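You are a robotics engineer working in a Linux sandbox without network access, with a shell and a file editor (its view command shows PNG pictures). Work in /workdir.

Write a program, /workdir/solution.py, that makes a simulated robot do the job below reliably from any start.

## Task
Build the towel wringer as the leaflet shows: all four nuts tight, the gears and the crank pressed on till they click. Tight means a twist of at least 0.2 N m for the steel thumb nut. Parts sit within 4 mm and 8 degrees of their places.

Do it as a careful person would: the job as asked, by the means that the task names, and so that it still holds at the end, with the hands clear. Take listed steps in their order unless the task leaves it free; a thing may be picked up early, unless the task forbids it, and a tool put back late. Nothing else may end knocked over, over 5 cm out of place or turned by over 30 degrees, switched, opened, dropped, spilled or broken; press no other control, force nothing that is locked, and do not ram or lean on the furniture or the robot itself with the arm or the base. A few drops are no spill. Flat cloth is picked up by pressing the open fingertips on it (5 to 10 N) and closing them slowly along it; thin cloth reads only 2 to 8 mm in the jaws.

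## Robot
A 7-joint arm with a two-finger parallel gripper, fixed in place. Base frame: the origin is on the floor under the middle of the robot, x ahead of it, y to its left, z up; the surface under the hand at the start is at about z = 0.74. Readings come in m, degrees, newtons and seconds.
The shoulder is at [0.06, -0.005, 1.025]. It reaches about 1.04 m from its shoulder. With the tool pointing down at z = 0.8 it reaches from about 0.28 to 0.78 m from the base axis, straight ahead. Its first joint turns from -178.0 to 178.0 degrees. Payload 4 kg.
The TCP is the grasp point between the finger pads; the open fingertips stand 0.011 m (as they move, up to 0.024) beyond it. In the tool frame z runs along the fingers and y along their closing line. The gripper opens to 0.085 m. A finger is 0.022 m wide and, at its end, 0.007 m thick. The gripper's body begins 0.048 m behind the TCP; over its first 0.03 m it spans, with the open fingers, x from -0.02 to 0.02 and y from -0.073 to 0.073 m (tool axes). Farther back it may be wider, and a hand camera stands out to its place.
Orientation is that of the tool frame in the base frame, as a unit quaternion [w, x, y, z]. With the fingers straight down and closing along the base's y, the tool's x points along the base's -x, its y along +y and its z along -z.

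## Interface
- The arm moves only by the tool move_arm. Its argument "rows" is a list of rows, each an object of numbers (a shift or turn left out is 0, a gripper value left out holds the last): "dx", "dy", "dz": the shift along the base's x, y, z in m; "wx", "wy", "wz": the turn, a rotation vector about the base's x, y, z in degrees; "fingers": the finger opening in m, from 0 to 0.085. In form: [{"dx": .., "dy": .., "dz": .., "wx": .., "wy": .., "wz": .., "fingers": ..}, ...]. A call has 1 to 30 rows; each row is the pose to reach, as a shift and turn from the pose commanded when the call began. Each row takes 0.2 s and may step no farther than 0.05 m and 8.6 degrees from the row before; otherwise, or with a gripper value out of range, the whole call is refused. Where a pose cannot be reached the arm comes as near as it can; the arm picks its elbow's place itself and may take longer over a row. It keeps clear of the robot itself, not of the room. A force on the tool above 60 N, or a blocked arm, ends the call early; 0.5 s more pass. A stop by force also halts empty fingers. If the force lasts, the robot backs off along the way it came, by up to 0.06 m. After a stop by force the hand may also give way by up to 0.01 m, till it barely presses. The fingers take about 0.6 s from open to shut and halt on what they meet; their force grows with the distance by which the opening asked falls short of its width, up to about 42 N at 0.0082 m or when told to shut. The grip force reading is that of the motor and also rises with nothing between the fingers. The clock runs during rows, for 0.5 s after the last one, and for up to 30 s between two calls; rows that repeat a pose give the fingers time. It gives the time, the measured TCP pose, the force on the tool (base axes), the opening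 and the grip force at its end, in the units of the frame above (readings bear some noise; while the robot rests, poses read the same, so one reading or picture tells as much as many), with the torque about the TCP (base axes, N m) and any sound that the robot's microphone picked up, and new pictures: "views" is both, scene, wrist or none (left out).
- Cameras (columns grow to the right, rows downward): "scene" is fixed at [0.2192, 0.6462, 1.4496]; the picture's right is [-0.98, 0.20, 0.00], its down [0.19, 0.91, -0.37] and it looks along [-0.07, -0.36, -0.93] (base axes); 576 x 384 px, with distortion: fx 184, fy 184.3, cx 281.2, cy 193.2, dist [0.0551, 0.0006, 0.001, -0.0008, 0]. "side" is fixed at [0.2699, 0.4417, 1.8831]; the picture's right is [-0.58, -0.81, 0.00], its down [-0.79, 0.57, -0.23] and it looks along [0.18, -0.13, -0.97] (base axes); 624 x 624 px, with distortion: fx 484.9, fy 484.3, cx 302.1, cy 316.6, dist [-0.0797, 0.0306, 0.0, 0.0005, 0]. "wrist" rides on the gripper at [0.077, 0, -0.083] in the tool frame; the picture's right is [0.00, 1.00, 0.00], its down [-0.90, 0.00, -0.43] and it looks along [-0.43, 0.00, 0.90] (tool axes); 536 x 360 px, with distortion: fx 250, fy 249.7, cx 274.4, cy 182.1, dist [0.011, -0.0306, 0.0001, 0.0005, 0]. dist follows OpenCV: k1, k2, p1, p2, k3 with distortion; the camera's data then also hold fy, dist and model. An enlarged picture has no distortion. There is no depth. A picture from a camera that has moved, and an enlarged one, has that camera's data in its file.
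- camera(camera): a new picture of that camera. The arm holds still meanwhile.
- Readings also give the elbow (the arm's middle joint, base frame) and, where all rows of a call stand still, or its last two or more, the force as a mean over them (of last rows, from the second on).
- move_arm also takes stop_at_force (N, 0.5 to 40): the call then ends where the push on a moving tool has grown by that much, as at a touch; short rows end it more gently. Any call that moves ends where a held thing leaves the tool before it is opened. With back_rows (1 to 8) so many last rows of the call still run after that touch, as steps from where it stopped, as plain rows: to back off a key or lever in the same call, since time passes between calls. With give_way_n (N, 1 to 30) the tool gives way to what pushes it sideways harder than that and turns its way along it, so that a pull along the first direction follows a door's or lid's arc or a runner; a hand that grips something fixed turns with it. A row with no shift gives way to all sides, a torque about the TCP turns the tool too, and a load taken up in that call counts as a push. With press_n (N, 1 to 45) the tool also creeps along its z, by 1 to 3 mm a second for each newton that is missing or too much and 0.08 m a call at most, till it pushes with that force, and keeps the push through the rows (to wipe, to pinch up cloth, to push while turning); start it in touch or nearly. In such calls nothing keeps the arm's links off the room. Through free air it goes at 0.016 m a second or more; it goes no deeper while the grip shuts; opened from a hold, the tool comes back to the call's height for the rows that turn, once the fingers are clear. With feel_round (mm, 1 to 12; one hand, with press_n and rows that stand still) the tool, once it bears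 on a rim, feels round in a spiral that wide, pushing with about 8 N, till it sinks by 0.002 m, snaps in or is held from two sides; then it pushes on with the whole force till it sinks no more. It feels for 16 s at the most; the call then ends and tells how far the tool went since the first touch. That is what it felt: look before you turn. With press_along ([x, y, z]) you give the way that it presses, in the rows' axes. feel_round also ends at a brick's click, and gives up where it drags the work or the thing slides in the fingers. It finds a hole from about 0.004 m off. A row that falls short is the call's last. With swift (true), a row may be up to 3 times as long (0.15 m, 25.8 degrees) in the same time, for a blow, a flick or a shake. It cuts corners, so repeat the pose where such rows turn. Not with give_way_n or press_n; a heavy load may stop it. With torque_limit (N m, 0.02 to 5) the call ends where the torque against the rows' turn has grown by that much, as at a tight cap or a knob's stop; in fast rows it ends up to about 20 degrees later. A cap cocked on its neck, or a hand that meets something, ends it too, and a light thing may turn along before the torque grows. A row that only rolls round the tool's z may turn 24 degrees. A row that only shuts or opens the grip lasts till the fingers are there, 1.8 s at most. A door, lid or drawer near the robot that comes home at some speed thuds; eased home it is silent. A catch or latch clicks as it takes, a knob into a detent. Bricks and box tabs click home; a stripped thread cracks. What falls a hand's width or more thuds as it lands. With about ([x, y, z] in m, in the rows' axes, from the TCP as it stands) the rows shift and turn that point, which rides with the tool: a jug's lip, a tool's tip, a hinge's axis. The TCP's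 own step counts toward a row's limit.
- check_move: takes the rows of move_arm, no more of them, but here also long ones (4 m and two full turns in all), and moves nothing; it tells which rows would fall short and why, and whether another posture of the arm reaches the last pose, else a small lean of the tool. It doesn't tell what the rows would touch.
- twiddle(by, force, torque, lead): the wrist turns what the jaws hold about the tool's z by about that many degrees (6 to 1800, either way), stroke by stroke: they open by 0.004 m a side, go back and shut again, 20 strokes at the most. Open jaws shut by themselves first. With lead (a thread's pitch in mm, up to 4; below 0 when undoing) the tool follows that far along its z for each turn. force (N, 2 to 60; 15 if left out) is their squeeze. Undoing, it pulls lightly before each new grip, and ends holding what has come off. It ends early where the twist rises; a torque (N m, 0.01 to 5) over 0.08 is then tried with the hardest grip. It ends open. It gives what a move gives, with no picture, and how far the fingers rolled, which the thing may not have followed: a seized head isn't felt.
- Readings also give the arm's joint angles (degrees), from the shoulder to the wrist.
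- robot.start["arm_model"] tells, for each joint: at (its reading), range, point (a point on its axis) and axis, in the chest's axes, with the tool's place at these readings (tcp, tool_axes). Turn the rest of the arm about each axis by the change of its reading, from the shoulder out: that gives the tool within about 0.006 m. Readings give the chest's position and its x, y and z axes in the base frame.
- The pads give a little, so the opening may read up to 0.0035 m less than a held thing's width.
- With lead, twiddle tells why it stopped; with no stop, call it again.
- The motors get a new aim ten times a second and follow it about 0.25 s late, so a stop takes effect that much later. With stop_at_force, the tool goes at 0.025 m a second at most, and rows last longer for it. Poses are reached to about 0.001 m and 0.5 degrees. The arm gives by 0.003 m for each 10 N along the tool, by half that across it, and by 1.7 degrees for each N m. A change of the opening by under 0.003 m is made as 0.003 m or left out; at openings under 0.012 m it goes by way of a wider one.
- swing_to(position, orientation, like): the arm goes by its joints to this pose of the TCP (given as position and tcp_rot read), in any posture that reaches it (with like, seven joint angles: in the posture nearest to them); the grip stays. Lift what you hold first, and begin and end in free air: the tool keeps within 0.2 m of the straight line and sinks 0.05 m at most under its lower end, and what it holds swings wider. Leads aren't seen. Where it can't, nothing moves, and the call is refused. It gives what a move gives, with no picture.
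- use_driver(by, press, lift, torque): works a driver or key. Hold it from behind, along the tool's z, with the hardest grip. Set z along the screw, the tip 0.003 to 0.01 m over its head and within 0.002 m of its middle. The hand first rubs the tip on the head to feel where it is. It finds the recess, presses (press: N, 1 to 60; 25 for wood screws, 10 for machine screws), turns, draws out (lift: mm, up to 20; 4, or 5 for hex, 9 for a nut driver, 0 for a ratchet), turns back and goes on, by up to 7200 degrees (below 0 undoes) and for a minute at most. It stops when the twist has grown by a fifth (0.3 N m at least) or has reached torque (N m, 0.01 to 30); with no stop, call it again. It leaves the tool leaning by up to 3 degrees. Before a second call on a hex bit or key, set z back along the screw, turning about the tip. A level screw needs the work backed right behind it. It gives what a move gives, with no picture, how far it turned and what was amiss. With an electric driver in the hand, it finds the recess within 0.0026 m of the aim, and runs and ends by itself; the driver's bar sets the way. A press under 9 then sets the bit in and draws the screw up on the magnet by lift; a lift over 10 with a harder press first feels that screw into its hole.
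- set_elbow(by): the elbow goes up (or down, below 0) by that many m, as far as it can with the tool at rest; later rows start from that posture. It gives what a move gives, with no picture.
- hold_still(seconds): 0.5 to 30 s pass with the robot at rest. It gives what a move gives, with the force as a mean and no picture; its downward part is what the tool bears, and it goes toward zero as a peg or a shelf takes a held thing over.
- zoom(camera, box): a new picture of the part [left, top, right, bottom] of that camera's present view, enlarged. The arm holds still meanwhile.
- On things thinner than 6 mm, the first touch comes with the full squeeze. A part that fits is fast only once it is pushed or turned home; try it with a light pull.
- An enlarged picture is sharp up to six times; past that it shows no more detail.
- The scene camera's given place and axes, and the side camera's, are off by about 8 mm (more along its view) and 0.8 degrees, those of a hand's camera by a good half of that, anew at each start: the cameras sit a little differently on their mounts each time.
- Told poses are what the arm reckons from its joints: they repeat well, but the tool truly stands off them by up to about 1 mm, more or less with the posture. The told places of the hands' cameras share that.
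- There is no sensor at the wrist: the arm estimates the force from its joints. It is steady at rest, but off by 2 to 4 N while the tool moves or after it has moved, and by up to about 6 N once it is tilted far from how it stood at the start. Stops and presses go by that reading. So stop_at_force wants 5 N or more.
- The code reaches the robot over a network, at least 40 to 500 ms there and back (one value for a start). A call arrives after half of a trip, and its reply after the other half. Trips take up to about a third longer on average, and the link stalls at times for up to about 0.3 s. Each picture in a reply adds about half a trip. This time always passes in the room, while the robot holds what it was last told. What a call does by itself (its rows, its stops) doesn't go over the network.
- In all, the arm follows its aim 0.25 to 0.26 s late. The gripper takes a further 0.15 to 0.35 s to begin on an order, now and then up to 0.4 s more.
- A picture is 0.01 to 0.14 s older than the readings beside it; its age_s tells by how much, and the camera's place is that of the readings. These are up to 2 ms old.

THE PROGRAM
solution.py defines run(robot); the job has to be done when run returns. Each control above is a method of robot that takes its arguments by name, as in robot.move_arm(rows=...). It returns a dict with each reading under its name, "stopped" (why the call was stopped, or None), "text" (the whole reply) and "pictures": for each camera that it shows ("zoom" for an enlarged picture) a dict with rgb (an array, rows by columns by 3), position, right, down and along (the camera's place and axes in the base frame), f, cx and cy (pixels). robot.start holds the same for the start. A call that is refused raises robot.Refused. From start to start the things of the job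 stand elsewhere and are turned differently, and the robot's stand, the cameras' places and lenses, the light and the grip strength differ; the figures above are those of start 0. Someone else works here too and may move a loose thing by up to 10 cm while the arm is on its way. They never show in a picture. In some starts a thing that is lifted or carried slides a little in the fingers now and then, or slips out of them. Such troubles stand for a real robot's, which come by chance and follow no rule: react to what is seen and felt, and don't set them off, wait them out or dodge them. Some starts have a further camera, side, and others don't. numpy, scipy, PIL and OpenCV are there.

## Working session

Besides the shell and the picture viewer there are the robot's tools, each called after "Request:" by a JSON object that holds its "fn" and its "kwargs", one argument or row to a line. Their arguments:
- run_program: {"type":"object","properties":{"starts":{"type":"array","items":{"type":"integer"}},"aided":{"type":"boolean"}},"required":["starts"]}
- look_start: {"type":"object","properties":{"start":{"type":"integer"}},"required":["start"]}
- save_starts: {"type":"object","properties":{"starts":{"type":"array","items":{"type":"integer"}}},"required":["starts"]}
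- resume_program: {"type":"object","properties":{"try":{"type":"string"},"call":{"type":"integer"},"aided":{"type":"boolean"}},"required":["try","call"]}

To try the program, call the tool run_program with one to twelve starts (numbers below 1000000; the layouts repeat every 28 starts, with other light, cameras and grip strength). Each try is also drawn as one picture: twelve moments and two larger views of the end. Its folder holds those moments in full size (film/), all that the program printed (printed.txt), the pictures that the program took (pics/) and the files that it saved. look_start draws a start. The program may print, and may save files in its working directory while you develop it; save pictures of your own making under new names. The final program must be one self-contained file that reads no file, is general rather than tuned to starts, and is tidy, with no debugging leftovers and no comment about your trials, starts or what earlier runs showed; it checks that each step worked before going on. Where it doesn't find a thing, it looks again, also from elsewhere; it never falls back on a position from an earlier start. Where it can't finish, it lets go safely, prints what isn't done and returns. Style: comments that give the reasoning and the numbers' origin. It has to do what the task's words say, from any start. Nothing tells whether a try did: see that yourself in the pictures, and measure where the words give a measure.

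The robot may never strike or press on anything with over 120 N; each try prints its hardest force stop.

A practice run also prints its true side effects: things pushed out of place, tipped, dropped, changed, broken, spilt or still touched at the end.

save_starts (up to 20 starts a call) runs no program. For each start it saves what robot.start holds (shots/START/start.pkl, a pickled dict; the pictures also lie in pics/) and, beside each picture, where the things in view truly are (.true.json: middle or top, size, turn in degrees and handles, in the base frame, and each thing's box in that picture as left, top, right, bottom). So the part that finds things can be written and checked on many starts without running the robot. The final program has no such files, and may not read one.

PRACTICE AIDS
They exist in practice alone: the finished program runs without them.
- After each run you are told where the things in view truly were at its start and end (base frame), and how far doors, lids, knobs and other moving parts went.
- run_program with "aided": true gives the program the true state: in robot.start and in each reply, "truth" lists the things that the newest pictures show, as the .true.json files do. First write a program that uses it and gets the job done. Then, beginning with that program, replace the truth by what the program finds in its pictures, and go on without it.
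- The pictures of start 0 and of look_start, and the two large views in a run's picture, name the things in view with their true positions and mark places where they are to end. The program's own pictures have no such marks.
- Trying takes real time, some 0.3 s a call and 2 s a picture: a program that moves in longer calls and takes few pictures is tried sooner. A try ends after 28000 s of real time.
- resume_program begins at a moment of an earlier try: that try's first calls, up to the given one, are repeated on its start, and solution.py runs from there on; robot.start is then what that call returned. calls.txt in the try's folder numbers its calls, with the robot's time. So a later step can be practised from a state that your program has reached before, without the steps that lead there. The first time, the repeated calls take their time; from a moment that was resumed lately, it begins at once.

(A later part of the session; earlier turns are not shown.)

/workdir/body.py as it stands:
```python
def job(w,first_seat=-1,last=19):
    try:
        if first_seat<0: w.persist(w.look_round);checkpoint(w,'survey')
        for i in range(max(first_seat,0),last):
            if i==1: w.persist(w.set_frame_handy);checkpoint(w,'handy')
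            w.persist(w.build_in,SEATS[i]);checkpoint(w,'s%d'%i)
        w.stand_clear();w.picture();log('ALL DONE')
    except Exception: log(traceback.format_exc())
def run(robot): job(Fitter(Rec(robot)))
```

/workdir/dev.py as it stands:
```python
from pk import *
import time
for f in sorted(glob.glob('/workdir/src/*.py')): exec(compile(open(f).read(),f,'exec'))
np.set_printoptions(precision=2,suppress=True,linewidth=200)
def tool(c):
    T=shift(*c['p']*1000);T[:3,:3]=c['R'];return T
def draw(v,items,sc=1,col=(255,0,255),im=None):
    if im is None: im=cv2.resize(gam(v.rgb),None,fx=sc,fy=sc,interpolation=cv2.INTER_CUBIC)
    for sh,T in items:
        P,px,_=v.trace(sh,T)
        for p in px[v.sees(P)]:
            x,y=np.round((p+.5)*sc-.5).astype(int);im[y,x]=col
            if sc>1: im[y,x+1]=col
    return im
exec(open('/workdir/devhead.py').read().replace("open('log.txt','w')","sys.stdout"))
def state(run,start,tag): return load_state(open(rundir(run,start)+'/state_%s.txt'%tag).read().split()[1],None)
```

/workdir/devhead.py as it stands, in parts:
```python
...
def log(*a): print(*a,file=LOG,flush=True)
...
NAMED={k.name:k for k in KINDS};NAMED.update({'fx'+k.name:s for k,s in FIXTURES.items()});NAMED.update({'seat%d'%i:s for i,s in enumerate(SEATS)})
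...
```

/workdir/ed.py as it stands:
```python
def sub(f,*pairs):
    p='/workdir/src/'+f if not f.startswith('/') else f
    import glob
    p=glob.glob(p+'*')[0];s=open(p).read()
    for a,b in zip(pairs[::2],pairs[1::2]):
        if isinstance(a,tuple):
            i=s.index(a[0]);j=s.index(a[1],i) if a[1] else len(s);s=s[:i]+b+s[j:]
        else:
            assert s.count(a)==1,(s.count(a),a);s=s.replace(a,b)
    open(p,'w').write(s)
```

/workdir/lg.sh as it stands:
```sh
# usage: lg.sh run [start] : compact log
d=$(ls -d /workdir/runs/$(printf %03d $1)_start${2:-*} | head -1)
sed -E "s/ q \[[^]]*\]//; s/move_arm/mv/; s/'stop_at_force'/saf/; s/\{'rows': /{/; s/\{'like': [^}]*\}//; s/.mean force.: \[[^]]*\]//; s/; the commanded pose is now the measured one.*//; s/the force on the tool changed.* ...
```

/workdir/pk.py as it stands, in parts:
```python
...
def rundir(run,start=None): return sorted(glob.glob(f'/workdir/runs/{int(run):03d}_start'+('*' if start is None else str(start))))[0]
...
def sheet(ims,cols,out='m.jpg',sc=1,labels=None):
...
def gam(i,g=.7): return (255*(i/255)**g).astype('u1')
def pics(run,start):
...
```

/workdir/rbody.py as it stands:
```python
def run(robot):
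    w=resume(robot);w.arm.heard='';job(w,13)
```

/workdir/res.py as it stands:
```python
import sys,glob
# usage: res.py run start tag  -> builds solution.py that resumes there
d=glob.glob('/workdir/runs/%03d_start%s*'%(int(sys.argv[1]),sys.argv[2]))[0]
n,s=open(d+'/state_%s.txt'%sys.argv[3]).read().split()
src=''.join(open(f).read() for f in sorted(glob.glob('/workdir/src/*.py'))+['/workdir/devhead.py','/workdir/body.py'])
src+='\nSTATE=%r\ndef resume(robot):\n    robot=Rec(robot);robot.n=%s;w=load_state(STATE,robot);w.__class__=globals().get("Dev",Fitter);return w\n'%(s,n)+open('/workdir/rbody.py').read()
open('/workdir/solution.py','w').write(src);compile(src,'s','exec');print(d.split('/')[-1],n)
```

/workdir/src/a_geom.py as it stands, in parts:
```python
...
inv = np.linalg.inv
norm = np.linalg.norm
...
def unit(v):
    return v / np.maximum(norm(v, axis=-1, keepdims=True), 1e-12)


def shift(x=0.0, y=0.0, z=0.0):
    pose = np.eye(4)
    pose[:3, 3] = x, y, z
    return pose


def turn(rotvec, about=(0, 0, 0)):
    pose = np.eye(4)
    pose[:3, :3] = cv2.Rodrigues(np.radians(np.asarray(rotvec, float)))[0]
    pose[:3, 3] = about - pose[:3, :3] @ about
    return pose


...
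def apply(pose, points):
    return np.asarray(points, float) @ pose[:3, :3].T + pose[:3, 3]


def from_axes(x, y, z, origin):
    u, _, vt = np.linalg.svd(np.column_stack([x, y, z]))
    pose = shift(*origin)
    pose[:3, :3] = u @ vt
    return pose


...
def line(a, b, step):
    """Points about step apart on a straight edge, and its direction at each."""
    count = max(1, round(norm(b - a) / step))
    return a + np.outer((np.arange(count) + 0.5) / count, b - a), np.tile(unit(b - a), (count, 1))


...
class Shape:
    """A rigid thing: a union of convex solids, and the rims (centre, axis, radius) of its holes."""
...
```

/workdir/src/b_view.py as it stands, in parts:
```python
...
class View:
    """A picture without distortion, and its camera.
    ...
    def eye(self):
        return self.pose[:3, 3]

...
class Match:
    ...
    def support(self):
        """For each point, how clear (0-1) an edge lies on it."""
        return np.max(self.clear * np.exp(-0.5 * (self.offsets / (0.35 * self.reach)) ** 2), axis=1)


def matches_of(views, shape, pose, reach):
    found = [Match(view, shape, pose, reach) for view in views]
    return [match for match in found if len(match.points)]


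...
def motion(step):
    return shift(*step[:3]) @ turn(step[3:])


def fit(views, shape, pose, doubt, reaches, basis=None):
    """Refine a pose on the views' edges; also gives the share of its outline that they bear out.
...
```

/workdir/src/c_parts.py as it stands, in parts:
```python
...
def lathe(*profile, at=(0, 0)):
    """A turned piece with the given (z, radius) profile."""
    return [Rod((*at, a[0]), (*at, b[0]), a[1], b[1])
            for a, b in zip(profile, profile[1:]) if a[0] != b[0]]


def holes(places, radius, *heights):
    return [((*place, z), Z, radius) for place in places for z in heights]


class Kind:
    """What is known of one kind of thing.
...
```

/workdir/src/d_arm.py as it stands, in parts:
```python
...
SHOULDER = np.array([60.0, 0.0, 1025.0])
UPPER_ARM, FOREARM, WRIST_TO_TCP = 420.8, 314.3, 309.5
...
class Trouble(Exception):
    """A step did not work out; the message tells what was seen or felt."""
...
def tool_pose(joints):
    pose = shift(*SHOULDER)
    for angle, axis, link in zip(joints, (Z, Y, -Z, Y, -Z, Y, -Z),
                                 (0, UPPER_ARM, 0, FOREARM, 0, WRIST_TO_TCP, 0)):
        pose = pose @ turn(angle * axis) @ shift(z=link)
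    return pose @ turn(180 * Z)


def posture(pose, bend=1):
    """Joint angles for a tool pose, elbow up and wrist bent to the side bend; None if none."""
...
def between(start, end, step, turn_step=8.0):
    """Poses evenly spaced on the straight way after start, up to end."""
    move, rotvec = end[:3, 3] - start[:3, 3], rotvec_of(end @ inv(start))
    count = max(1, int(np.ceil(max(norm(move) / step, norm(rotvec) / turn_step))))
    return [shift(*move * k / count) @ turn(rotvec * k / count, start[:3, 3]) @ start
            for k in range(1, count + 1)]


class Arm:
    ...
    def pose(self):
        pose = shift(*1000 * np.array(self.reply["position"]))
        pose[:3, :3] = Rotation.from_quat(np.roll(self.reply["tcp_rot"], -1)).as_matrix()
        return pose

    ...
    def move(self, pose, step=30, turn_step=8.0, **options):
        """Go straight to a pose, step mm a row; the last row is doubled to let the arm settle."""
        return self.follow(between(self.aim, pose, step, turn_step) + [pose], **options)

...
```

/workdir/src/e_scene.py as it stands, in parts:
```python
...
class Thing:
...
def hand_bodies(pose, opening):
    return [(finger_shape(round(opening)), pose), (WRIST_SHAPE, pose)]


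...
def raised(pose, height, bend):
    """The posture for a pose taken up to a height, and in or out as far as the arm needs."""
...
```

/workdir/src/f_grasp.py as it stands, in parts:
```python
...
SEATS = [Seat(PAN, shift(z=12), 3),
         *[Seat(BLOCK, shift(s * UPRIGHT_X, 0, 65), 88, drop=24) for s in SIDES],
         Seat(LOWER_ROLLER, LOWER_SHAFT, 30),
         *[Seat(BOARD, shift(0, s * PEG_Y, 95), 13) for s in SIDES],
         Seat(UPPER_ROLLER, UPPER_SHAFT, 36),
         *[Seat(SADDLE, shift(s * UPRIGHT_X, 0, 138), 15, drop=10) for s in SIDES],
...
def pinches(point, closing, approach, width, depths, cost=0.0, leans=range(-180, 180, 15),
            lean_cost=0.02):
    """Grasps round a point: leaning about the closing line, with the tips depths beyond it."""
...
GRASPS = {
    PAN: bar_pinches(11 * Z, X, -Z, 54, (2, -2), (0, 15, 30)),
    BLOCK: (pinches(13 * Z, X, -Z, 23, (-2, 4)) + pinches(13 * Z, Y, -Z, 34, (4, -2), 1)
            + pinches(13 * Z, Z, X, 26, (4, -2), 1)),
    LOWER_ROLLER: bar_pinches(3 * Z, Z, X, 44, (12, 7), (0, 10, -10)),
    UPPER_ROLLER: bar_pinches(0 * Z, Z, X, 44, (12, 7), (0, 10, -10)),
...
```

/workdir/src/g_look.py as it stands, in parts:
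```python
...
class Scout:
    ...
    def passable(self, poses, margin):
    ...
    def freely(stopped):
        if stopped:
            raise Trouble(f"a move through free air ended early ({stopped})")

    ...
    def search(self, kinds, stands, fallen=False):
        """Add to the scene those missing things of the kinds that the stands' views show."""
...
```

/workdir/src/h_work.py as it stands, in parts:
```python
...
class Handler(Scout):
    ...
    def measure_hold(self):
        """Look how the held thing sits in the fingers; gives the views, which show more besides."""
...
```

View /workdir/m.jpg

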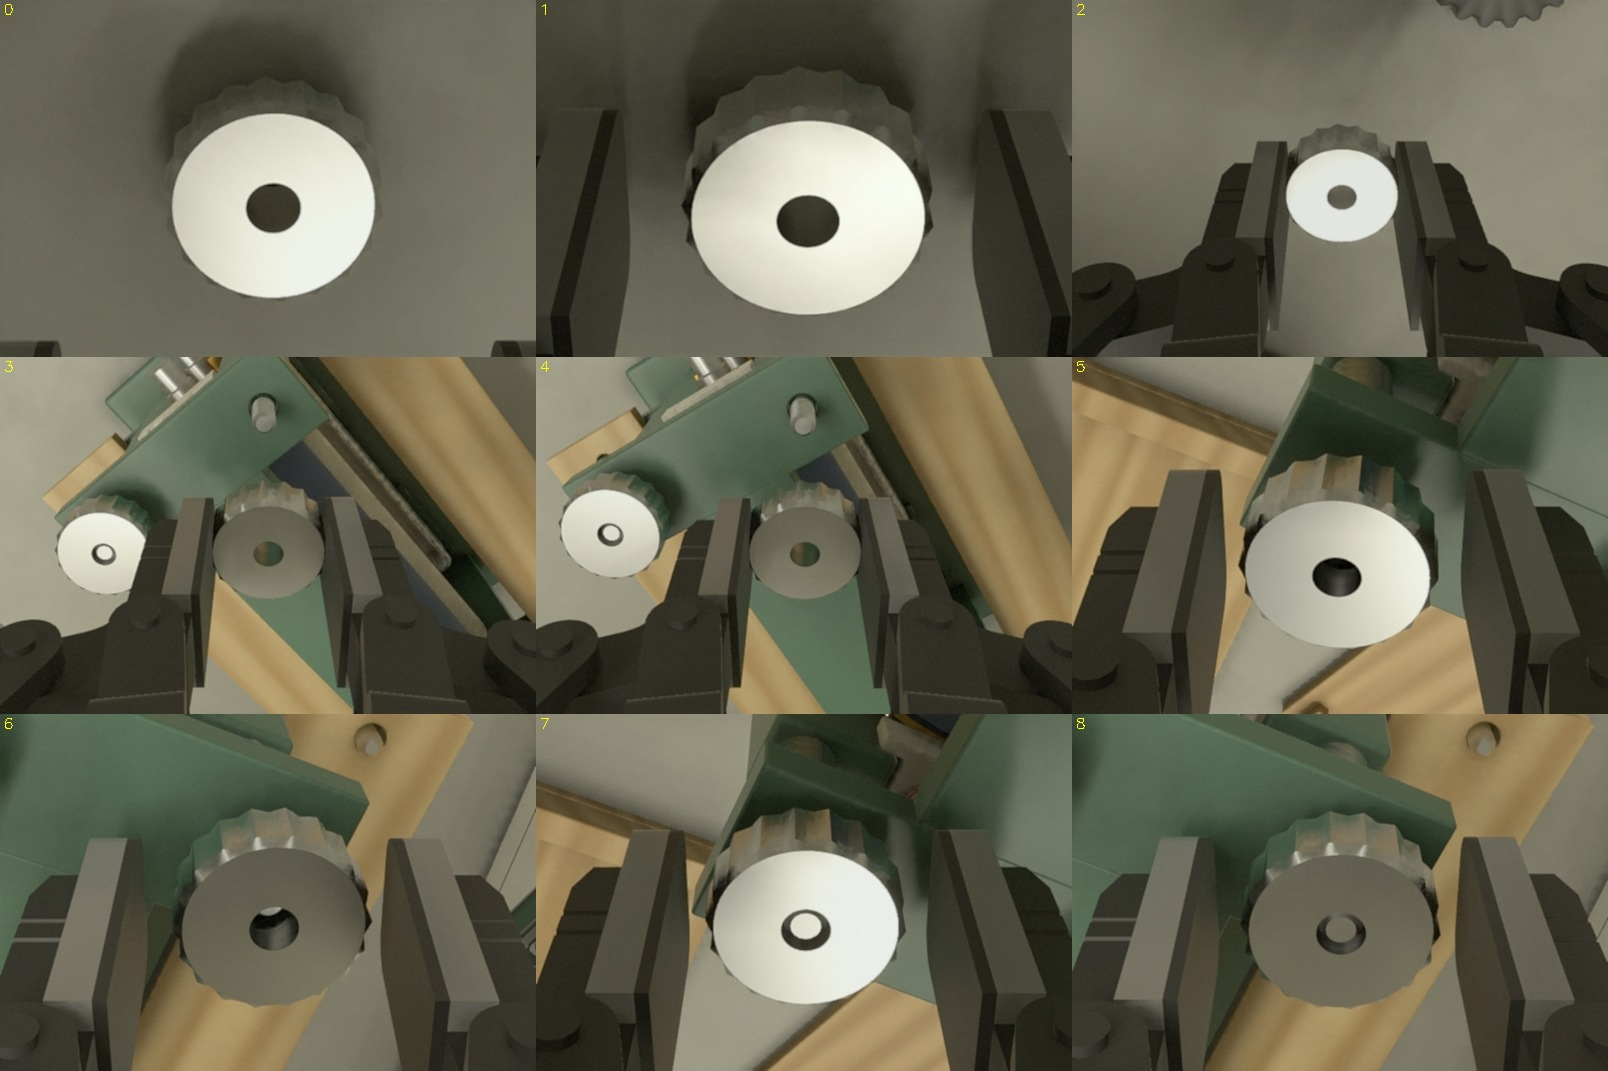

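```bash
cd /workdir && sh lg.sh 24 | grep -E "zoom|close_up|hold|nut at" | paste -sd' ' | sed 's/#/\n#/g' | cut -c1-150 | head -42; cat > t.py <<'E'
from dev import *
P=pics(24,26);w=state(24,26,'s13')
def V(i):
    v=View(P[i],w.mount,w.white);v.hand=hand_bodies(tool(P[i]),P[i]['width']*1000)[:1];return v
# top face only: ring radius r + hole; two opposite views give z
fr=w.scene.frame.pose
for pair,seat,z in (((7,8),13,0),((5,6),13,6),((14,15),14,6),((16,17),14,0)):
  for r in (11.5,11.7,11.9,12.1):
    sh=Shape(lathe((14.9,r),(15,r)),holes([(0,0)],3.2,15),1)
    p,s=fit([V(i) for i in pair],sh,fr@SEATS[seat].pose@shift(z=z),(2,2,3,.01,.01,.01),(2,1.2,.8,.5,.3))
    print(pair,r,(inv(fr@SEATS[seat].pose)@p)[:3,3],'%.2f'%s)
E
python t.py
```

```text
 
#501 zoom pic 0 close_up thumb nut [ 553.53 -139. 740.3 ] [-0.18 -0.06 0. ] [0. 0. 0.] 0.58 0.95  
#504 zoom pic 1 close_up thumb nut [ 553.27 -138.65 740.3 ] [-0.26 0.35 0. ] [ 0. 0. -0.02] 0.52 0.25  
#508 zoom pic 2 hold [-0.2 0.2 0. ] [-0. 0. 0.] 0.51 [-0.3 0.3 0.3] [ 0.1 -5.4 0. ] 0.67 SLID  
#512 zoom pic 3 hold [ 0.1 -0.1 -0. ] [-0.1 0.2 -0. ] 0.63 [ 1.1 -0.1 -1.3] [-0.6 1.1 0. ] 0.66   
#514 zoom pic 4 hold [ 0.1 -0.2 -0. ] [-0.1 0.2 -0. ] 0.59 [ 1.4 -0.4 -1.7] [-0.4 1.6 -0. ] 0.63   
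#521 zoom pic 5  
#523 zoom pic 6 nut at [-0.19 0.2 7.12] 0.5386297310977639  
#557 zoom pic 7  
#559 zoom pic 8 nut at [-0.15 0.01 0.86] 0.5239456898740701  
#565 zoom pic 9 close_up thumb nut [ 457.99 -186.76 740.3 ] [-0.09 0.08 0. ] [ 0. 0. -0.03] 0.56 0.87  
#568 zoom pic 10 close_up thumb nut [ 457.84 -186.66 740.3 ] [-0.16 0.11 0. ] [ 0. 0. -0.05] 0.53 0.00  
#572 zoom pic 11 hold [-0.3 0.2 0. ] [-0. 0. 0.] 0.51 [-0.4 0.3 0.5] [-0.4 -5.9 0. ] 0.67 SLID  
#576 zoom pic 12 hold [-0.2 -0.1 0. ] [-0. 0. -0.] 0.61 [-0.2 0. -0.1] [-0.9 -0.7 0. ] 0.62   
#578 zoom pic 13 hold [0.4 0.1 0. ] [-0. 0. -0.] 0.61 [ 0.7 0.1 -0.5] [-0.5 -0. -0. ] 0.62   
#586 zoom pic 14  
#588 zoom pic 15 nut at [-0.5 0.47 7.14] 0.5258221060576642  
#622 zoom pic 16  
#624 zoom pic 17 nut at [-0.49 0.69 1.16] 0.5667474907374772  
#630 zoom pic 18 close_up thumb nut [313.47 -45.19 740.3 ] [-0.85 -0.27 0. ] [ 0. 0. -0.2] 0.51 1.00  
#633 zoom pic 19 close_up thumb nut [310.91 -45.03 740.3 ] [-2.56 0.16 0. ] [-0. -0. -0.02] 0.40 1.00  
#637 zoom pic 20 hold [-0.2 -0.1 0. ] [ 0.1 0. -0. ] 0.44 [-5. 0.4 8.3] [-0.1 -8. -0. ] 0.55 SLID  
#645 zoom pic 21 close_up thumb nut [ 480.03 -401.32 740.3 ] [2.81 1.58 0. ] [0. 0. 0.01] 0.29 0.00  
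#651 zoom pic 24 close_up thumb nut [ 486.55 -397.37 740.3 ] [ 0.34 -0.89 0. ] [-0. -0. 0.] 0.50 1.00  
#654 zoom pic 25 close_up thumb nut [ 486.12 -397.18 740.3 ] [-0.43 0.19 0. ] [ 0. 0. -0.01] 0.58 0.99  
#657 zoom pic 26 close_up thumb nut [ 486.03 -397.15 740.3 ] [-0.09 0.03 0. ] [ 0. 0. -0.04] 0.53 0.02  
#661 zoom pic 27 hold [-0. -0.2 0. ] [-0. 0.1 0. ] 0.53 [-0.9 -0.1 1.4] [-1.1 -5.9 0. ] 0.74 SLID  
#665 zoom pic 28 hold [-0.3 -0. -0. ] [-0. 0.1 -0. ] 0.67 [ 0.2 -0. -0.7] [-0.4 0.4 -0. ] 0.68   
#667 zoom pic 29 hold [-0.2 0.4 -0. ] [-0. 0.1 -0. ] 0.62 [ 0.7 0.3 -1.4] [-0.1 0.5 -0. ] 0.65   
#674 zoom pic 30  
#676 zoom pic 31 nut at [-0.26 0.13 7.19] 0.5038184328840838  
#710 zoom pic 32  
#712 zoom pic 33 nut at [-0.06 -0.02 1.06] 0.5403505422599498  
#718 zoom pic 34 close_up gear [ 540.52 -201.48 740.3 ] [ 0.1 -0.82 0. ] [ 0. 0. -0.01] 0.50 0.95  
#721 zoom pic 35 close_up gear [ 540.78 -201.61 740.3 ] [ 0.26 -0.13 0. ] [-0. 0. 0.] 0.47 0.54  
#725 zoom pic 36 hold [ 0.2 -0.4 -0. ] [-0. -0. -0.] 0.49 [ 0.1 -0.4 -0.4] [-0.8 -5.2 -0.1] 0.51   
#730 zoom pic 37 hold [ 0.1 -0.3 -0. ] [-0. -0.1 -0. ] 0.45 [-5.1 -0.1 7.3] [ 0.2 -11.8 0. ] 0.42   
#732 zoom pic 38 hold [-0. 0.1 -0. ] [-0. 0. -0.] 0.44 [ 0.7 0. -1.2] [-0.2 -0.5 -0. ] 0.46   
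#741 zoom pic 39 close_up gear [507.38 205.22 823.61] [ 0.37 -0.05 0.8 ] [-0. 0. -0.02] 0.31 0.15  
#746 zoom pic 40 close_up gear [ 288.1 -172.73 740.3 ] [ 0.18 -0.29 0. ] [-0. -0. 0.01] 0.55 0.58  
#749 zoom pic 41 close_up gear [ 288.03 -172.95 740.3 ] [-0.06 -0.22 -0. ] [-0. -0. 0.02] 0.53 0.20  
#753 zoom pic 42 hold [-0.4 -0.1 0. ] [-0.1 0.5 0.1] 0.48 [-3. -0.1 3.9] [ 0.7 1.4 -0.1] 0.59 SLID  
(7, 8) 11.5 [ 0.04 -0.07  1.16] 0.44
(7, 8) 11.7 [ 0.02 -0.07  0.91] 0.52
(7, 8) 11.9 [0.05 0.05 0.53] 0.62
(7, 8) 12.1 [-0.15 -0.    0.25] 0.74
(5, 6) 11.5 [-0.36  0.4   7.53] 0.44
(5, 6) 11.7 [-0.29  0.38  7.22] 0.53
(5, 6) 11.9 [0.09 0.29 6.74] 0.66
(5, 6) 12.1 [-0.15  0.25  6.55] 0.80
(14, 15) 11.5 [ 0.21 -0.12  7.41] 0.42
(14, 15) 11.7 [ 0.27 -0.11  7.12] 0.50
(14, 15) 11.9 [0.23 0.07 6.71] 0.63
(14, 15) 12.1 [ 0.11 -0.    6.54] 0.72
(16, 17) 11.5 [ 0.06 -0.04  1.5 ] 0.48
(16, 17) 11.7 [ 0.04 -0.12  1.21] 0.55
(16, 17) 11.9 [0.19 0.12 0.85] 0.66
(16, 17) 12.1 [-0.05  0.23  0.58] 0.78
```

```bash
cd /workdir && cat > t.py <<'E'
from dev import *
P=pics(24,26);w=state(24,26,'s13')
def V(i):
    v=View(P[i],w.mount,w.white);v.hand=hand_bodies(tool(P[i]),P[i]['width']*1000)[:1];return v
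fr=w.scene.frame.pose
S=[([V(i) for i in pair],fr@SEATS[seat].pose@shift(z=z),(2,2,3,.01,.01,.01)) for pair,seat,z in (((7,8),13,0),((5,6),13,6),((14,15),14,6),((16,17),14,0))]
S+=[([V(i)],shift(*p),(2,2,.01,.01,.01,.01)) for i,p in ((0,(553.5,-139,740.3)),(1,(553.5,-139,740.3)),(9,(458,-186.7,740.3)),(10,(458,-186.7,740.3)),(25,(486.1,-397.2,740.3)),(26,(486.1,-397.2,740.3)),(18,(313.5,-45.2,740.3)),(19,(313.5,-45.2,740.3)))]
def ev(sh,show=0):
    t=0
    for vs,p0,d in S:
        p,s=fit(vs,sh,p0,d,(2,1.2,.8,.5,.3))
        sup=np.concatenate([m.support() for m in matches_of(vs,sh,p,.5)]).mean();t+=sup
        if show:print((p-p0)[:3,3],'%.2f %.2f'%(s,sup))
    return t/len(S)
for r in (12,12.1,12.2,12.3,12.4):
    print(r,[round(ev(Shape(lathe((14.95,r),(15,r)),holes([(0,0)],h,15),1)),3) for h in (3.1,3.2,3.3,3.4)])
ev(Shape(lathe((14.95,12.2),(15,12.2)),holes([(0,0)],3.3,15),1),1)
E
python t.py
```

```text
12 [np.float64(0.436), np.float64(0.436), np.float64(0.436), np.float64(0.433)]
12.1 [np.float64(0.517), np.float64(0.534), np.float64(0.545), np.float64(0.528)]
12.2 [np.float64(0.651), np.float64(0.698), np.float64(0.713), np.float64(0.683)]
12.3 [np.float64(0.775), np.float64(0.816), np.float64(0.83), np.float64(0.801)]
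12.4 [np.float64(0.757), np.float64(0.798), np.float64(0.812), np.float64(0.785)]
[ 0.28 -0.08  0.29] 0.75 0.58
[-0.21 -0.14  0.54] 0.83 0.70
[0.17 0.16 0.5 ] 0.72 0.57
[-0.2  -0.04  0.58] 0.81 0.72
[ 0.24 -0.44  0.  ] 0.89 0.78
[ 0.22 -0.45  0.  ] 0.86 0.67
[ 0.23 -0.45  0.  ] 0.89 0.79
[ 0.31 -0.62  0.  ] 0.87 0.71
[ 0.34 -0.39  0.  ] 0.88 0.75
[ 0.48 -0.57  0.  ] 0.88 0.75
[ 0.28 -0.15  0.  ] 0.85 0.82
[ 0.25 -0.26  0.  ] 0.82 0.73
```

```bash
cd /workdir && python - <<'E'
s=open('t.py').read()
s=s[:s.index('for r in (12,')]+'''
ev(Shape(lathe((14.95,12.35),(15,12.35)),holes([(0,0)],3.3,15),1),1)
for prof in ([(0,12.35),(15,12.35)],[(0,12.6),(15,12.35)],[(0,12),(1,12.6),(15,12.35)],[(0,12),(1,12.35),(15,12.35)],[(0,12),(1,12.8),(15,12.35)],[(0,12.1),(15,12.35)]):
    print(prof,ev(Shape(lathe(*prof),holes([(0,0)],3.3,0,15),1)))
ev(Shape(lathe((0,12.35),(15,12.35)),holes([(0,0)],3.3,0,15),1),1)
'''
open('t.py','w').write(s)
E
python t.py
```

```text
[0.26 0.   0.16] 0.76 0.62
[-0.06 -0.09  0.56] 0.82 0.69
[0.13 0.24 0.42] 0.72 0.57
[-0.22  0.01  0.5 ] 0.80 0.66
[ 0.21 -0.4  -0.  ] 0.92 0.96
[ 0.22 -0.34  0.  ] 0.92 0.95
[ 0.21 -0.42 -0.  ] 0.92 0.96
[ 0.29 -0.57  0.  ] 0.92 0.96
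[ 0.31 -0.34 -0.  ] 0.92 0.97
[ 0.45 -0.54  0.  ] 0.92 0.96
[ 0.24 -0.14 -0.  ] 0.87 0.90
[ 0.21 -0.24  0.  ] 0.85 0.88
[(0, 12.35), (15, 12.35)] 0.6376778144127841
[(0, 12.6), (15, 12.35)] 0.6356232263700198
[(0, 12), (1, 12.6), (15, 12.35)] 0.520901906749461
[(0, 12), (1, 12.35), (15, 12.35)] 0.5151986323996461
[(0, 12), (1, 12.8), (15, 12.35)] 0.525157637436143
[(0, 12.1), (15, 12.35)] 0.6312666951607088
[ 0.31 -0.07  0.26] 0.63 0.48
[-0.08 -0.07  0.52] 0.66 0.52
[0.15 0.28 0.35] 0.61 0.47
[-0.22 -0.01  0.48] 0.69 0.53
[ 0.21 -0.41 -0.  ] 0.73 0.70
[ 0.22 -0.36  0.  ] 0.72 0.71
[ 0.21 -0.43 -0.  ] 0.72 0.72
[ 0.29 -0.59  0.  ] 0.73 0.74
[ 0.31 -0.35 -0.  ] 0.72 0.70
[ 0.45 -0.55 -0.  ] 0.72 0.73
[ 0.26 -0.14 -0.  ] 0.69 0.67
[ 0.23 -0.23 -0.  ] 0.70 0.68
```

```bash
cd /workdir && python - <<'E'
from ed import sub
sub('c_','''lathe((0, 11.5), (1.2, 12.4), (14.6, 11.9))}, rims=holes([(0, 0)], 3.2, 0, 14.6),''','''lathe((0, 12.5), (15, 12.35))}, rims=holes([(0, 0)], 3.3, 0, 15),''')
sub('f_','pinches(7.3 * Z, X, -Z, 25.5','pinches(7.5 * Z, X, -Z, 25.5')
E
cat > t.py <<'E'
from dev import *
P=pics(24,26)
I=(34,35,36,37,38,39,42,20,19)
sheet([gam(P[i]['rgb'],.55) for i in I],3,labels=I)
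E
python t.py
```

```text
(no output)
```

View /workdir/m.jpg

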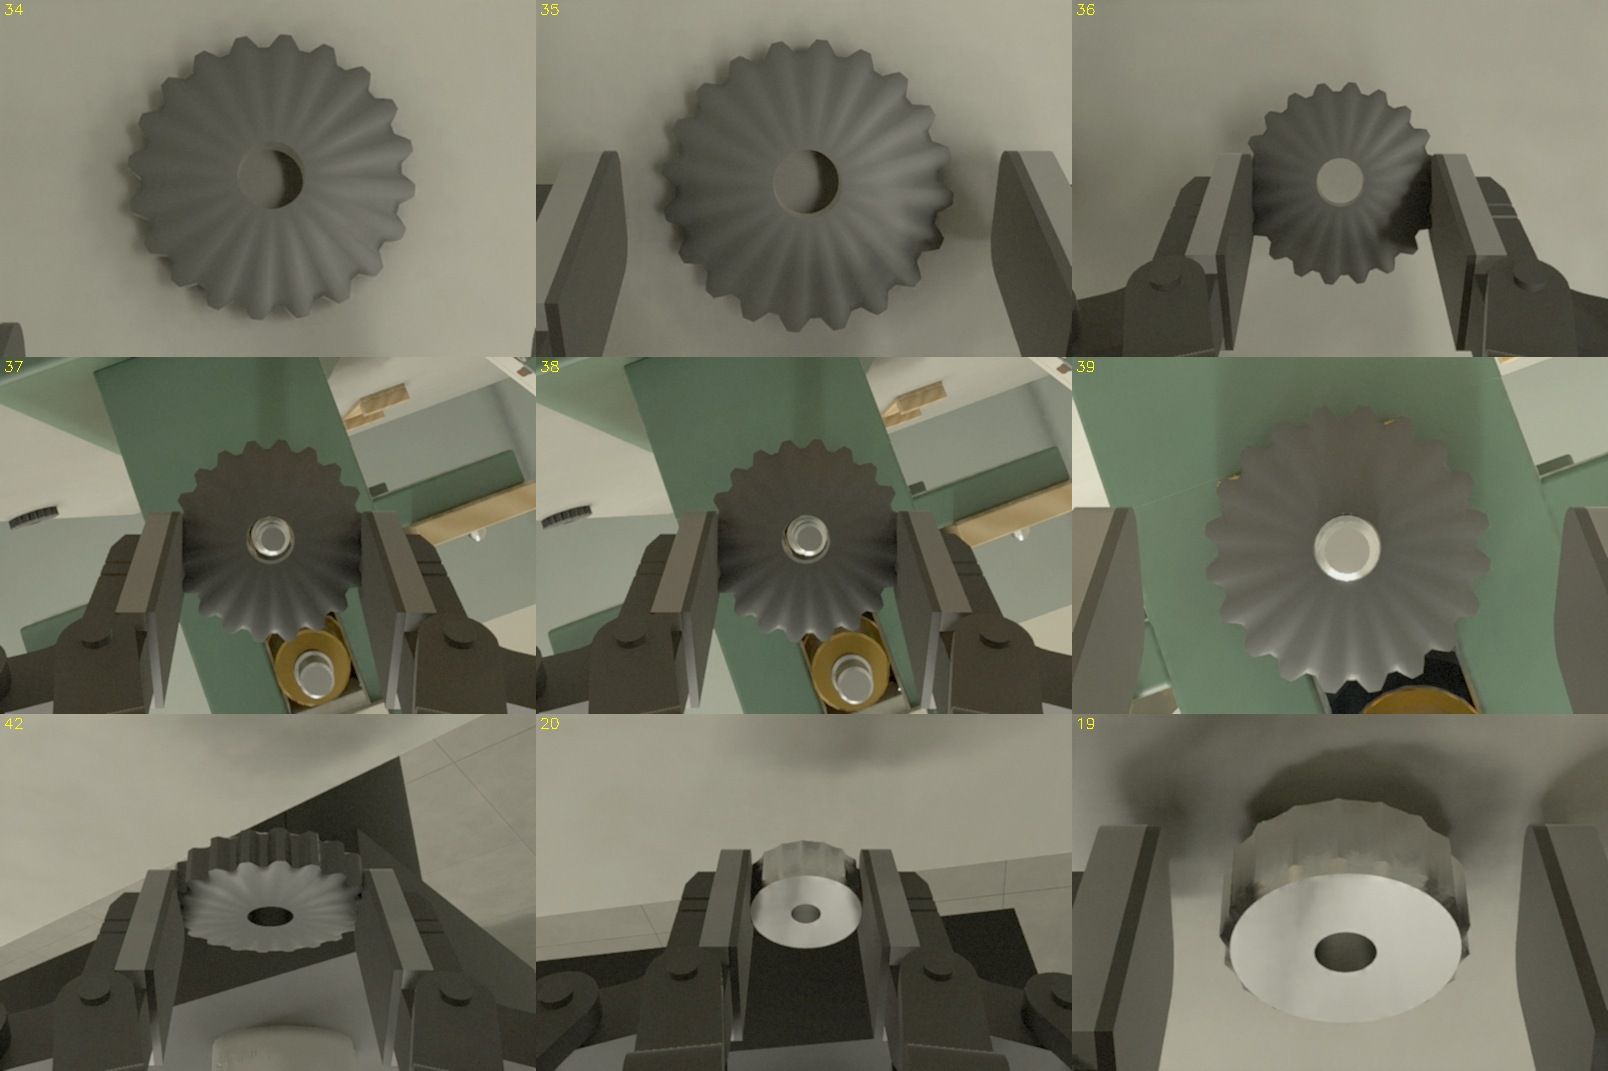

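```bash
cd /workdir && cat > t.py <<'E'
from dev import *
P=pics(24,26);w=state(24,26,'s13')
def V(i):
    v=View(P[i],w.mount,w.white);v.hand=hand_bodies(tool(P[i]),P[i]['width']*1000)[:1];return v
S=[([V(i)],shift(*p,740.3),(2,2,.01,.01,.01,.01)) for i,p in ((34,(540.5,-201.5)),(35,(540.5,-201.5)),(40,(288.1,-172.7)),(41,(288.1,-172.7)),(52,(477.2,-402.5)),(53,(477.2,-402.5)))]
def ev(sh,show=0,R=(1.2,.8,.5,.3)):
    t=0;out=[]
    for vs,p0,d in S:
        p,s=fit(vs,sh,p0,d,R)
        sup=np.concatenate([m.support() for m in matches_of(vs,sh,p,.5)]).mean();t+=sup;out.append((vs,p,d))
        if show:print((p-p0)[:3,3],'%.2f %.2f'%(s,sup))
    return out if show else round(float(t/len(S)),2)
disc=lambda r:Shape(lathe((9.95,r),(10,r)),(),.5)
print([(r,ev(disc(r))) for r in (5.1,5.2,5.3,5.4,5.5,5.6)])
S=ev(disc(5.4),1)
print([(round(float(r),1),ev(disc(r),0,())) for r in np.arange(20.4,24.6,.2)])
for a,b in((21.5,23.5),(21.4,23.6)): ev(Shape(lathe((0,a),(10,a)),holes([(0,0)],5.4,0,10)+holes([(0,0)],b,0,10),1.5),1)
E
python t.py
```

```text
[(5.1, 0.58), (5.2, 0.63), (5.3, 0.65), (5.4, 0.62), (5.5, 0.52), (5.6, 0.39)]
[-0.04 -0.08 -0.  ] 0.56 0.61
[ 0.14  0.06 -0.  ] 0.51 0.55
[-0.1  0.1 -0. ] 0.86 0.81
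[-0.14 -0.05 -0.  ] 0.86 0.78
[-0.06 -0.04 -0.  ] 0.55 0.60
[ 0.68 -0.72 -0.  ] 0.53 0.38
[(20.4, 0.15), (20.6, 0.18), (20.8, 0.2), (21.0, 0.17), (21.2, 0.14), (21.4, 0.15), (21.6, 0.16), (21.8, 0.17), (22.0, 0.17), (22.2, 0.17), (22.4, 0.17), (22.6, 0.2), (22.8, 0.23), (23.0, 0.21), (23.2, 0.15), (23.4, 0.11), (23.6, 0.1), (23.8, 0.11), (24.0, 0.11), (24.2, 0.1), (24.4, 0.1), (24.6, 0.09)]
[ 0.27 -0.69  0.  ] 0.34 0.21
[ 0.46 -0.64 -0.  ] 0.36 0.23
[-0.03 -0.13  0.  ] 0.37 0.22
[ 0.26 -0.65  0.  ] 0.38 0.21
[ 0.06 -0.59  0.  ] 0.33 0.20
[ 0.15  0.23 -0.  ] 0.34 0.20
[ 0.23 -0.79  0.  ] 0.35 0.21
[ 0.5  -0.64 -0.  ] 0.35 0.22
[-0.03 -0.24  0.  ] 0.36 0.22
[ 0.1  -0.58  0.  ] 0.37 0.21
[ 0.06 -0.74  0.  ] 0.34 0.20
[ 0.05  0.13 -0.  ] 0.34 0.20
```

```bash
cd /workdir && cat > holds.py <<'E'
from dev import *
import re
def holds(run,start,names=None):
    "yield (kind name, grasp pose, off, [pic indices]) for each measure_hold in a log"
    L=open(rundir(run,start)+'/log.txt').read().split('\n');g=None;ps=[]
    for l in L:
        if l.startswith('take '):
            name=re.match(r'take ([a-z ]+) ',l)[1];v=[np.array(x.split(),float) for x in re.findall(r'\[([^]]*)\]',l)]
            k=NAMED[name];g=min(GRASPS[k],key=lambda g:norm(g.pose[:3,3]-v[1])+20*norm(g.pose[:3,2]-v[2]))
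            gs=[h for h in GRASPS[k] if norm(h.pose[:3,2:]-g.pose[:3,2:])<1e-6]
        m=re.search(r' pic (\d+)',l)
        if m: ps.append(int(m[1]))
        elif l.startswith('hold ') and g and (not names or name in names): yield name,gs,ps,l
        if not m: ps=[]
def replay(w,P,name,gs,ps,kind=None):
    k=kind or NAMED[name];best=None
    for g in gs:
        class A: pose=tool(P[ps[0]]);opening=P[ps[0]]['width']*1000
        w.arm=A;w.held=Thing(k,np.eye(4));w.grasp=g;w.hold=w.gripped=inv(g.pose);it=iter(ps)
        def picture(*a):
            c=P[next(it)];v=View(c,w.mount,w.white);v.hand=hand_bodies(A.pose,A.opening)[:1];return v
        w.picture=picture;w.past=lambda v,*a:v;out=[]
        import dev;old=dev.log;dev.log=lambda *a:out.append(a)
        try: w.measure_hold()
        except Trouble as e: pass
        dev.log=old
        if out and (best is None or float(out[0][6])>float(best[6])): best=out[0]
    return best
E
cat > t.py <<'E'
from holds import *
P=pics(24,26);w=state(24,26,'s13')
G=lambda body,rims:Kind("gear",2,period=0,body={"black":lathe((0,body),(10,body))},rims=sum([holes([(0,0)],r,0,10) for r in rims],[]))
for name,gs,ps,l in list(holds(24,26))[:16]:
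    print(name,ps,l)
    for k in ([G(21.9,[5.3]),G(20.8,[5.3,22.9])] if name=='gear' else [None]): print('      ',*replay(w,P,name,gs,ps,k))
E
python t.py
```

```text
thumb nut [2] hold [-0.2  0.2  0. ] [-0.  0.  0.] 0.51 [-0.3  0.3  0.3] [ 0.1 -5.4  0. ] 0.67 SLID
       hold [ 0.5  0.4 -0. ] [0. 0. 0.] 0.70 [0.2 0.3 0.4] [ 0.5 -0.1  0. ] 0.71 
thumb nut [3] hold [ 0.1 -0.1 -0. ] [-0.1  0.2 -0. ] 0.63 [ 1.1 -0.1 -1.3] [-0.6  1.1  0. ] 0.66 
       hold [0.5 0.1 0. ] [ 0.   0.1 -0. ] 0.66 [-0.3  0.1  1. ] [-0.1 -0.7 -0. ] 0.66 
thumb nut [4] hold [ 0.1 -0.2 -0. ] [-0.1  0.2 -0. ] 0.59 [ 1.4 -0.4 -1.7] [-0.4  1.6 -0. ] 0.63 
       hold [ 0.5 -0.1  0. ] [-0.1  0.1  0. ] 0.67 [-0.1 -0.1  0.8] [-0.6 -0.5  0. ] 0.67 
thumb nut [11] hold [-0.3  0.2  0. ] [-0.  0.  0.] 0.51 [-0.4  0.3  0.5] [-0.4 -5.9  0. ] 0.67 SLID
       hold [ 0.2  0.3 -0. ] [-0.  0. -0.] 0.70 [-0.6  0.3  1. ] [-0.3 -0.8 -0. ] 0.70 
thumb nut [12] hold [-0.2 -0.1  0. ] [-0.  0. -0.] 0.61 [-0.2  0.  -0.1] [-0.9 -0.7  0. ] 0.62 
       hold [-0.   0.1  0. ] [-0.  0. -0.] 0.60 [-4.2  0.4  4.8] [-1.1 -5.6 -0. ] 0.61 
thumb nut [13] hold [0.4 0.1 0. ] [-0.  0. -0.] 0.61 [ 0.7  0.1 -0.5] [-0.5 -0.  -0. ] 0.62 
       hold [0.6 0.3 0. ] [0. 0. 0.] 0.61 [ 0.7  0.2 -0.1] [0.5 0.4 0. ] 0.61 
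thumb nut [20] hold [-0.2 -0.1  0. ] [ 0.1  0.  -0. ] 0.44 [-5.   0.4  8.3] [-0.1 -8.  -0. ] 0.55 SLID
       hold [ 0.2  0.2 -0. ] [-0.  -0.4  0. ] 0.66 [ 0.4  0.2 -0.3] [-0.1 -0.6  0. ] 0.66 
thumb nut [27] hold [-0.  -0.2  0. ] [-0.   0.1  0. ] 0.53 [-0.9 -0.1  1.4] [-1.1 -5.9  0. ] 0.74 SLID
       hold [ 0.6 -0.3  0. ] [-0.1 -0.  -0. ] 0.68 [-4.3 -0.1  5.7] [-0.3 -6.2  0. ] 0.75 
thumb nut [28] hold [-0.3 -0.  -0. ] [-0.   0.1 -0. ] 0.67 [ 0.2 -0.  -0.7] [-0.4  0.4 -0. ] 0.68 
       hold [ 0.2 -0.4 -0. ] [-0. -0. -0.] 0.61 [-3.9 -0.2  4.8] [-0.1 -5.6 -0. ] 0.67 
thumb nut [29] hold [-0.2  0.4 -0. ] [-0.   0.1 -0. ] 0.62 [ 0.7  0.3 -1.4] [-0.1  0.5 -0. ] 0.65 
       hold [ 0.3  0.1 -0. ] [-0.  -0.1 -0. ] 0.60 [-3.   0.2  3.9] [-0.4 -4.7 -0. ] 0.66 
gear [36] hold [ 0.2 -0.4 -0. ] [-0. -0. -0.] 0.49 [ 0.1 -0.4 -0.4] [-0.8 -5.2 -0.1] 0.51 
       hold [ 0.7 -0.5  0. ] [0. 0. 0.] 0.45 [-3.6 -0.3  5.7] [-0.  -9.6 -0. ] 0.50 
       hold [ 0.8 -0.5  0. ] [0.  0.1 0. ] 0.35 [-0.8 -0.3  1.9] [-0.2 -5.3 -0. ] 0.40 
gear [37] hold [ 0.1 -0.3 -0. ] [-0.  -0.1 -0. ] 0.45 [-5.1 -0.1  7.3] [  0.2 -11.8   0. ] 0.42 
       hold [ 0.6 -0.4 -0. ] [-0. -0. -0.] 0.39 [-3.6 -0.1  6.6] [ 0.6 -4.7  0.1] 0.41 
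       hold [ 0.7 -0.4  0. ] [0.  0.1 0. ] 0.35 [ 1.1 -0.4 -0.1] [-0.2  6.2 -0. ] 0.37 
gear [38] hold [-0.   0.1 -0. ] [-0.  0. -0.] 0.44 [ 0.7  0.  -1.2] [-0.2 -0.5 -0. ] 0.46 
       hold [ 0.4  0.  -0. ] [-0. -0. -0.] 0.39 [-3.5  0.1  5.6] [ -0.1 -10.7   0. ] 0.40 
       hold [ 0.5 -0.   0. ] [0.  0.1 0. ] 0.35 [-0.3  0.   1.1] [ 0.5 -0.5  0.1] 0.36 
gear [42] hold [-0.4 -0.1  0. ] [-0.1  0.5  0.1] 0.48 [-3.  -0.1  3.9] [ 0.7  1.4 -0.1] 0.59 SLID
       hold [ 0.6 -0.2  0. ] [ 0.   0.4 -0.1] 0.55 [ 0.3 -0.1  0.5] [ 0.9  1.4 -0.2] 0.60 
       hold [ 0.6 -0.   0. ] [-0.   0.1  0.1] 0.39 [-1.5 -0.   3.3] [ 0.4  1.  -0. ] 0.46 
gear [46] hold [ 0.2 -0.2 -0. ] [-0. -0. -0.] 0.49 [ 0.2 -0.2 -0.3] [-0.5 -3.  -0.1] 0.50 
       hold [ 0.7 -0.2  0. ] [0. 0. 0.] 0.42 [-3.8 -0.   6.7] [-0.3 -5.3 -0. ] 0.54 SLID
       hold [ 0.6 -0.2  0. ] [0.  0.1 0. ] 0.36 [-0.7 -0.1  2.1] [-0.4 -3.  -0.1] 0.40 
gear [50] hold [-0.2  0.  -0. ] [-0. -0. -0.] 0.49 [-0.4  0.  -0.1] [-0.4 -3.9 -0.1] 0.50 
       hold [ 0.4 -0.   0. ] [ 0. -0.  0.] 0.44 [-3.9  0.1  6.8] [-0.1 -3.2  0. ] 0.52 
       hold [ 0.6 -0.1  0. ] [0.  0.1 0. ] 0.34 [-1.   0.1  2. ] [-0.4 -4.8 -0. ] 0.39 
```

```bash
cd /workdir && python - <<'E'
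from ed import sub
sub('c_','lathe((0, 22.6), (10, 22.6))','lathe((0, 22.8), (10, 22.8))')
sub('f_','GEAR: pinches(5 * Z, X, -Z, 44,','GEAR: pinches(5 * Z, X, -Z, 44,')
sub('e_',('def raised(','class Scene'),'''def raised(pose, height, bend):
    """Postures for a pose taken up to a height: straight up first, then farther and farther aside."""
    out = unit((apply(pose, -WRIST_TO_TCP * Z) - SHOULDER) * (1, 1, 0))
    ways = [0 * out, -10 * out] + [far * apply(turn(angle * Z), out) for far in (25, 50, 90, 150)
                                   for angle in (180, 0, 135, -135, 90, -90)]
    for way in ways if height > pose[2, 3] else ways[:1]:
        joints = posture(shift(*way[:2], max(0, height - pose[2, 3])) @ pose, bend)
        if joints is not None:
            yield joints


''')
sub('g_',('        for height in self.scene.table + np.arange(70','        # A swing goes straight'),'''        for height in self.scene.table + np.arange(70, 520, 30):
            rise = height > arm.aim[2, 3]
            up = self.above(arm.aim, height, arm.joints) if rise else arm.joints
            over = self.above(goal, height, joints)
            if up is not None and over is not None:
                postures = np.linspace(up, over, 2 + int(np.abs(over - up).max() / 2.5))
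                poses = [tool_pose(joints) for joints in postures]
                if self.passable(poses, 18):
                    break
        else:
            raise Trouble("there is no free way")
        if rise:
            self.freely(arm.move(poses[0], 20))
''','''    def travel(self, goal):''','''    def above(self, pose, height, joints):
        """A posture like joints at a height, with a free straight way to a pose; None if none."""
        for option in itertools.islice(raised(pose, height, np.sign(joints[5]) or 1), 5):
            if self.passable(between(tool_pose(option), pose, 12), 1):
                return option
        return None

    def travel(self, goal):''')
sub('h_','''        above = raised(arm.aim, arm.aim[2, 3] + 30, np.sign(arm.joints[5]))
''','''        above = next(raised(arm.aim, arm.aim[2, 3] + 30, np.sign(arm.joints[5])), None)
''',('        slides = [motion','        log("hold"'),'''        # A slide goes downward along the pads' faces, and may tilt it about the closing line.
        down = unit(-tool[2, :3] * (1, 0, 1))
        basis = basis @ from_axes(np.cross(Y, down), Y, down, 0 * Z)
        slides = [motion((0, 0, far, 0, tilt, 0)) for far in (0, 5) for tilt in (0, 7, -7)]
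        slid, better = max((fit(views, shape, basis @ slide @ inv(basis) @ tool @ self.gripped,
                                (0.1, 0.7, 4, 2, 8, 1), (4, 2.5, 1.5, 0.8), basis)
                            for slide in slides), key=itemgetter(1))
''')
E
cat > t.py <<'E'
from holds import *
for run in (24,18):
  P=pics(run,26);w=state(24,26,'s13')
  for name,gs,ps,l in list(holds(run,26))[:30]:
    print(name,ps,*replay(w,P,name,gs,ps))
E
python t.py
```

```text
thumb nut [2] hold [0.5 0.4 0. ] [0. 0. 0.] 0.70 [0.  0.3 0.6] [ 0.3 -0.5 -0. ] 0.71 
thumb nut [3] hold [ 0.5  0.1 -0. ] [ 0.   0.1 -0. ] 0.66 [0.  0.1 0.7] [-0.1 -0.4  0. ] 0.66 
thumb nut [4] hold [ 0.5 -0.1 -0. ] [-0.1  0.1  0. ] 0.66 [ 0.  -0.1  0.7] [-0.5 -0.4  0. ] 0.67 
thumb nut [11] hold [ 0.2  0.3 -0. ] [-0.  0. -0.] 0.70 [0.  0.3 0.2] [ 0.  -0.3 -0. ] 0.70 
thumb nut [12] hold [-0.   0.1  0. ] [ 0.  0. -0.] 0.60 [ 0.   0.1 -0.1] [-0.   0.1  0. ] 0.60 
thumb nut [13] hold [ 0.6  0.3 -0.1] [ 0.  0. -0.] 0.61 [0.  0.3 0.8] [-0.  -0.6 -0. ] 0.61 
thumb nut [20] hold [0.2 0.2 0. ] [-0.  -0.4  0. ] 0.66 [-0.1  0.2  0.2] [-0.1 -1.  -0. ] 0.66 
thumb nut [27] hold [ 0.6 -0.3 -0. ] [-0.1 -0.   0. ] 0.68 [-0.8 -0.3  1.6] [ 0.  -1.7  0. ] 0.70 
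thumb nut [28] hold [ 0.2 -0.4 -0. ] [-0. -0.  0.] 0.61 [-0.8 -0.4  1.4] [ 0.2 -1.6  0. ] 0.64 
thumb nut [29] hold [ 0.3  0.1 -0. ] [-0.  -0.1  0. ] 0.60 [-0.8  0.1  1.5] [ 0.3 -2.1  0. ] 0.63 
gear [36] hold [ 0.5 -0.4 -0.3] [-0. -0. -0.] 0.45 [ 0.2 -0.3  1.7] [-0.9 -4.5  0. ] 0.51 
gear [37] hold [ 0.3 -0.4  0.6] [ 0.   0.1 -0. ] 0.45 [ 0.2 -0.4  0.7] [0.3 2.1 0. ] 0.45 
gear [38] hold [0.2 0.  0.4] [-0.  0.  0.] 0.46 [-0.  -0.   0.4] [ 0. -0.  0.] 0.47 
gear [42] hold [ 0.5 -0.1  0.3] [ 0.   0.3 -0. ] 0.43 [-0.  -0.2  0.6] [ 0.2  2.6 -0. ] 0.57 SLID
gear [46] hold [ 0.5 -0.1 -0.3] [-0.  0. -0.] 0.47 [ 0.4 -0.1  1.1] [-0.5 -2.8  0. ] 0.50 
gear [50] hold [ 0.3  0.  -0.2] [0. 0. 0.] 0.45 [0.  0.  1.8] [-0.4 -6.1  0. ] 0.51 
gear [54] hold [ 0.4  0.1 -0.2] [-0.  0. -0.] 0.46 [0.1 0.  1.3] [-0.5 -5.2  0. ] 0.51 
gear [58] hold [ 0.3 -0.1 -0.2] [-0.  0. -0.] 0.46 [ 0.  -0.1  1.5] [-0.8 -5.  -0. ] 0.51 
gear [62] hold [ 0.1 -0.  -0.1] [-0.  0. -0.] 0.47 [-0.  -0.1  1. ] [-0.8 -3.4  0. ] 0.50 
```

```bash
cd /workdir && echo "def run(robot):
    w=resume(robot);job(w,17)" > rbody.py && python res.py 24 26 s16
```

```text
024_start26 741
```

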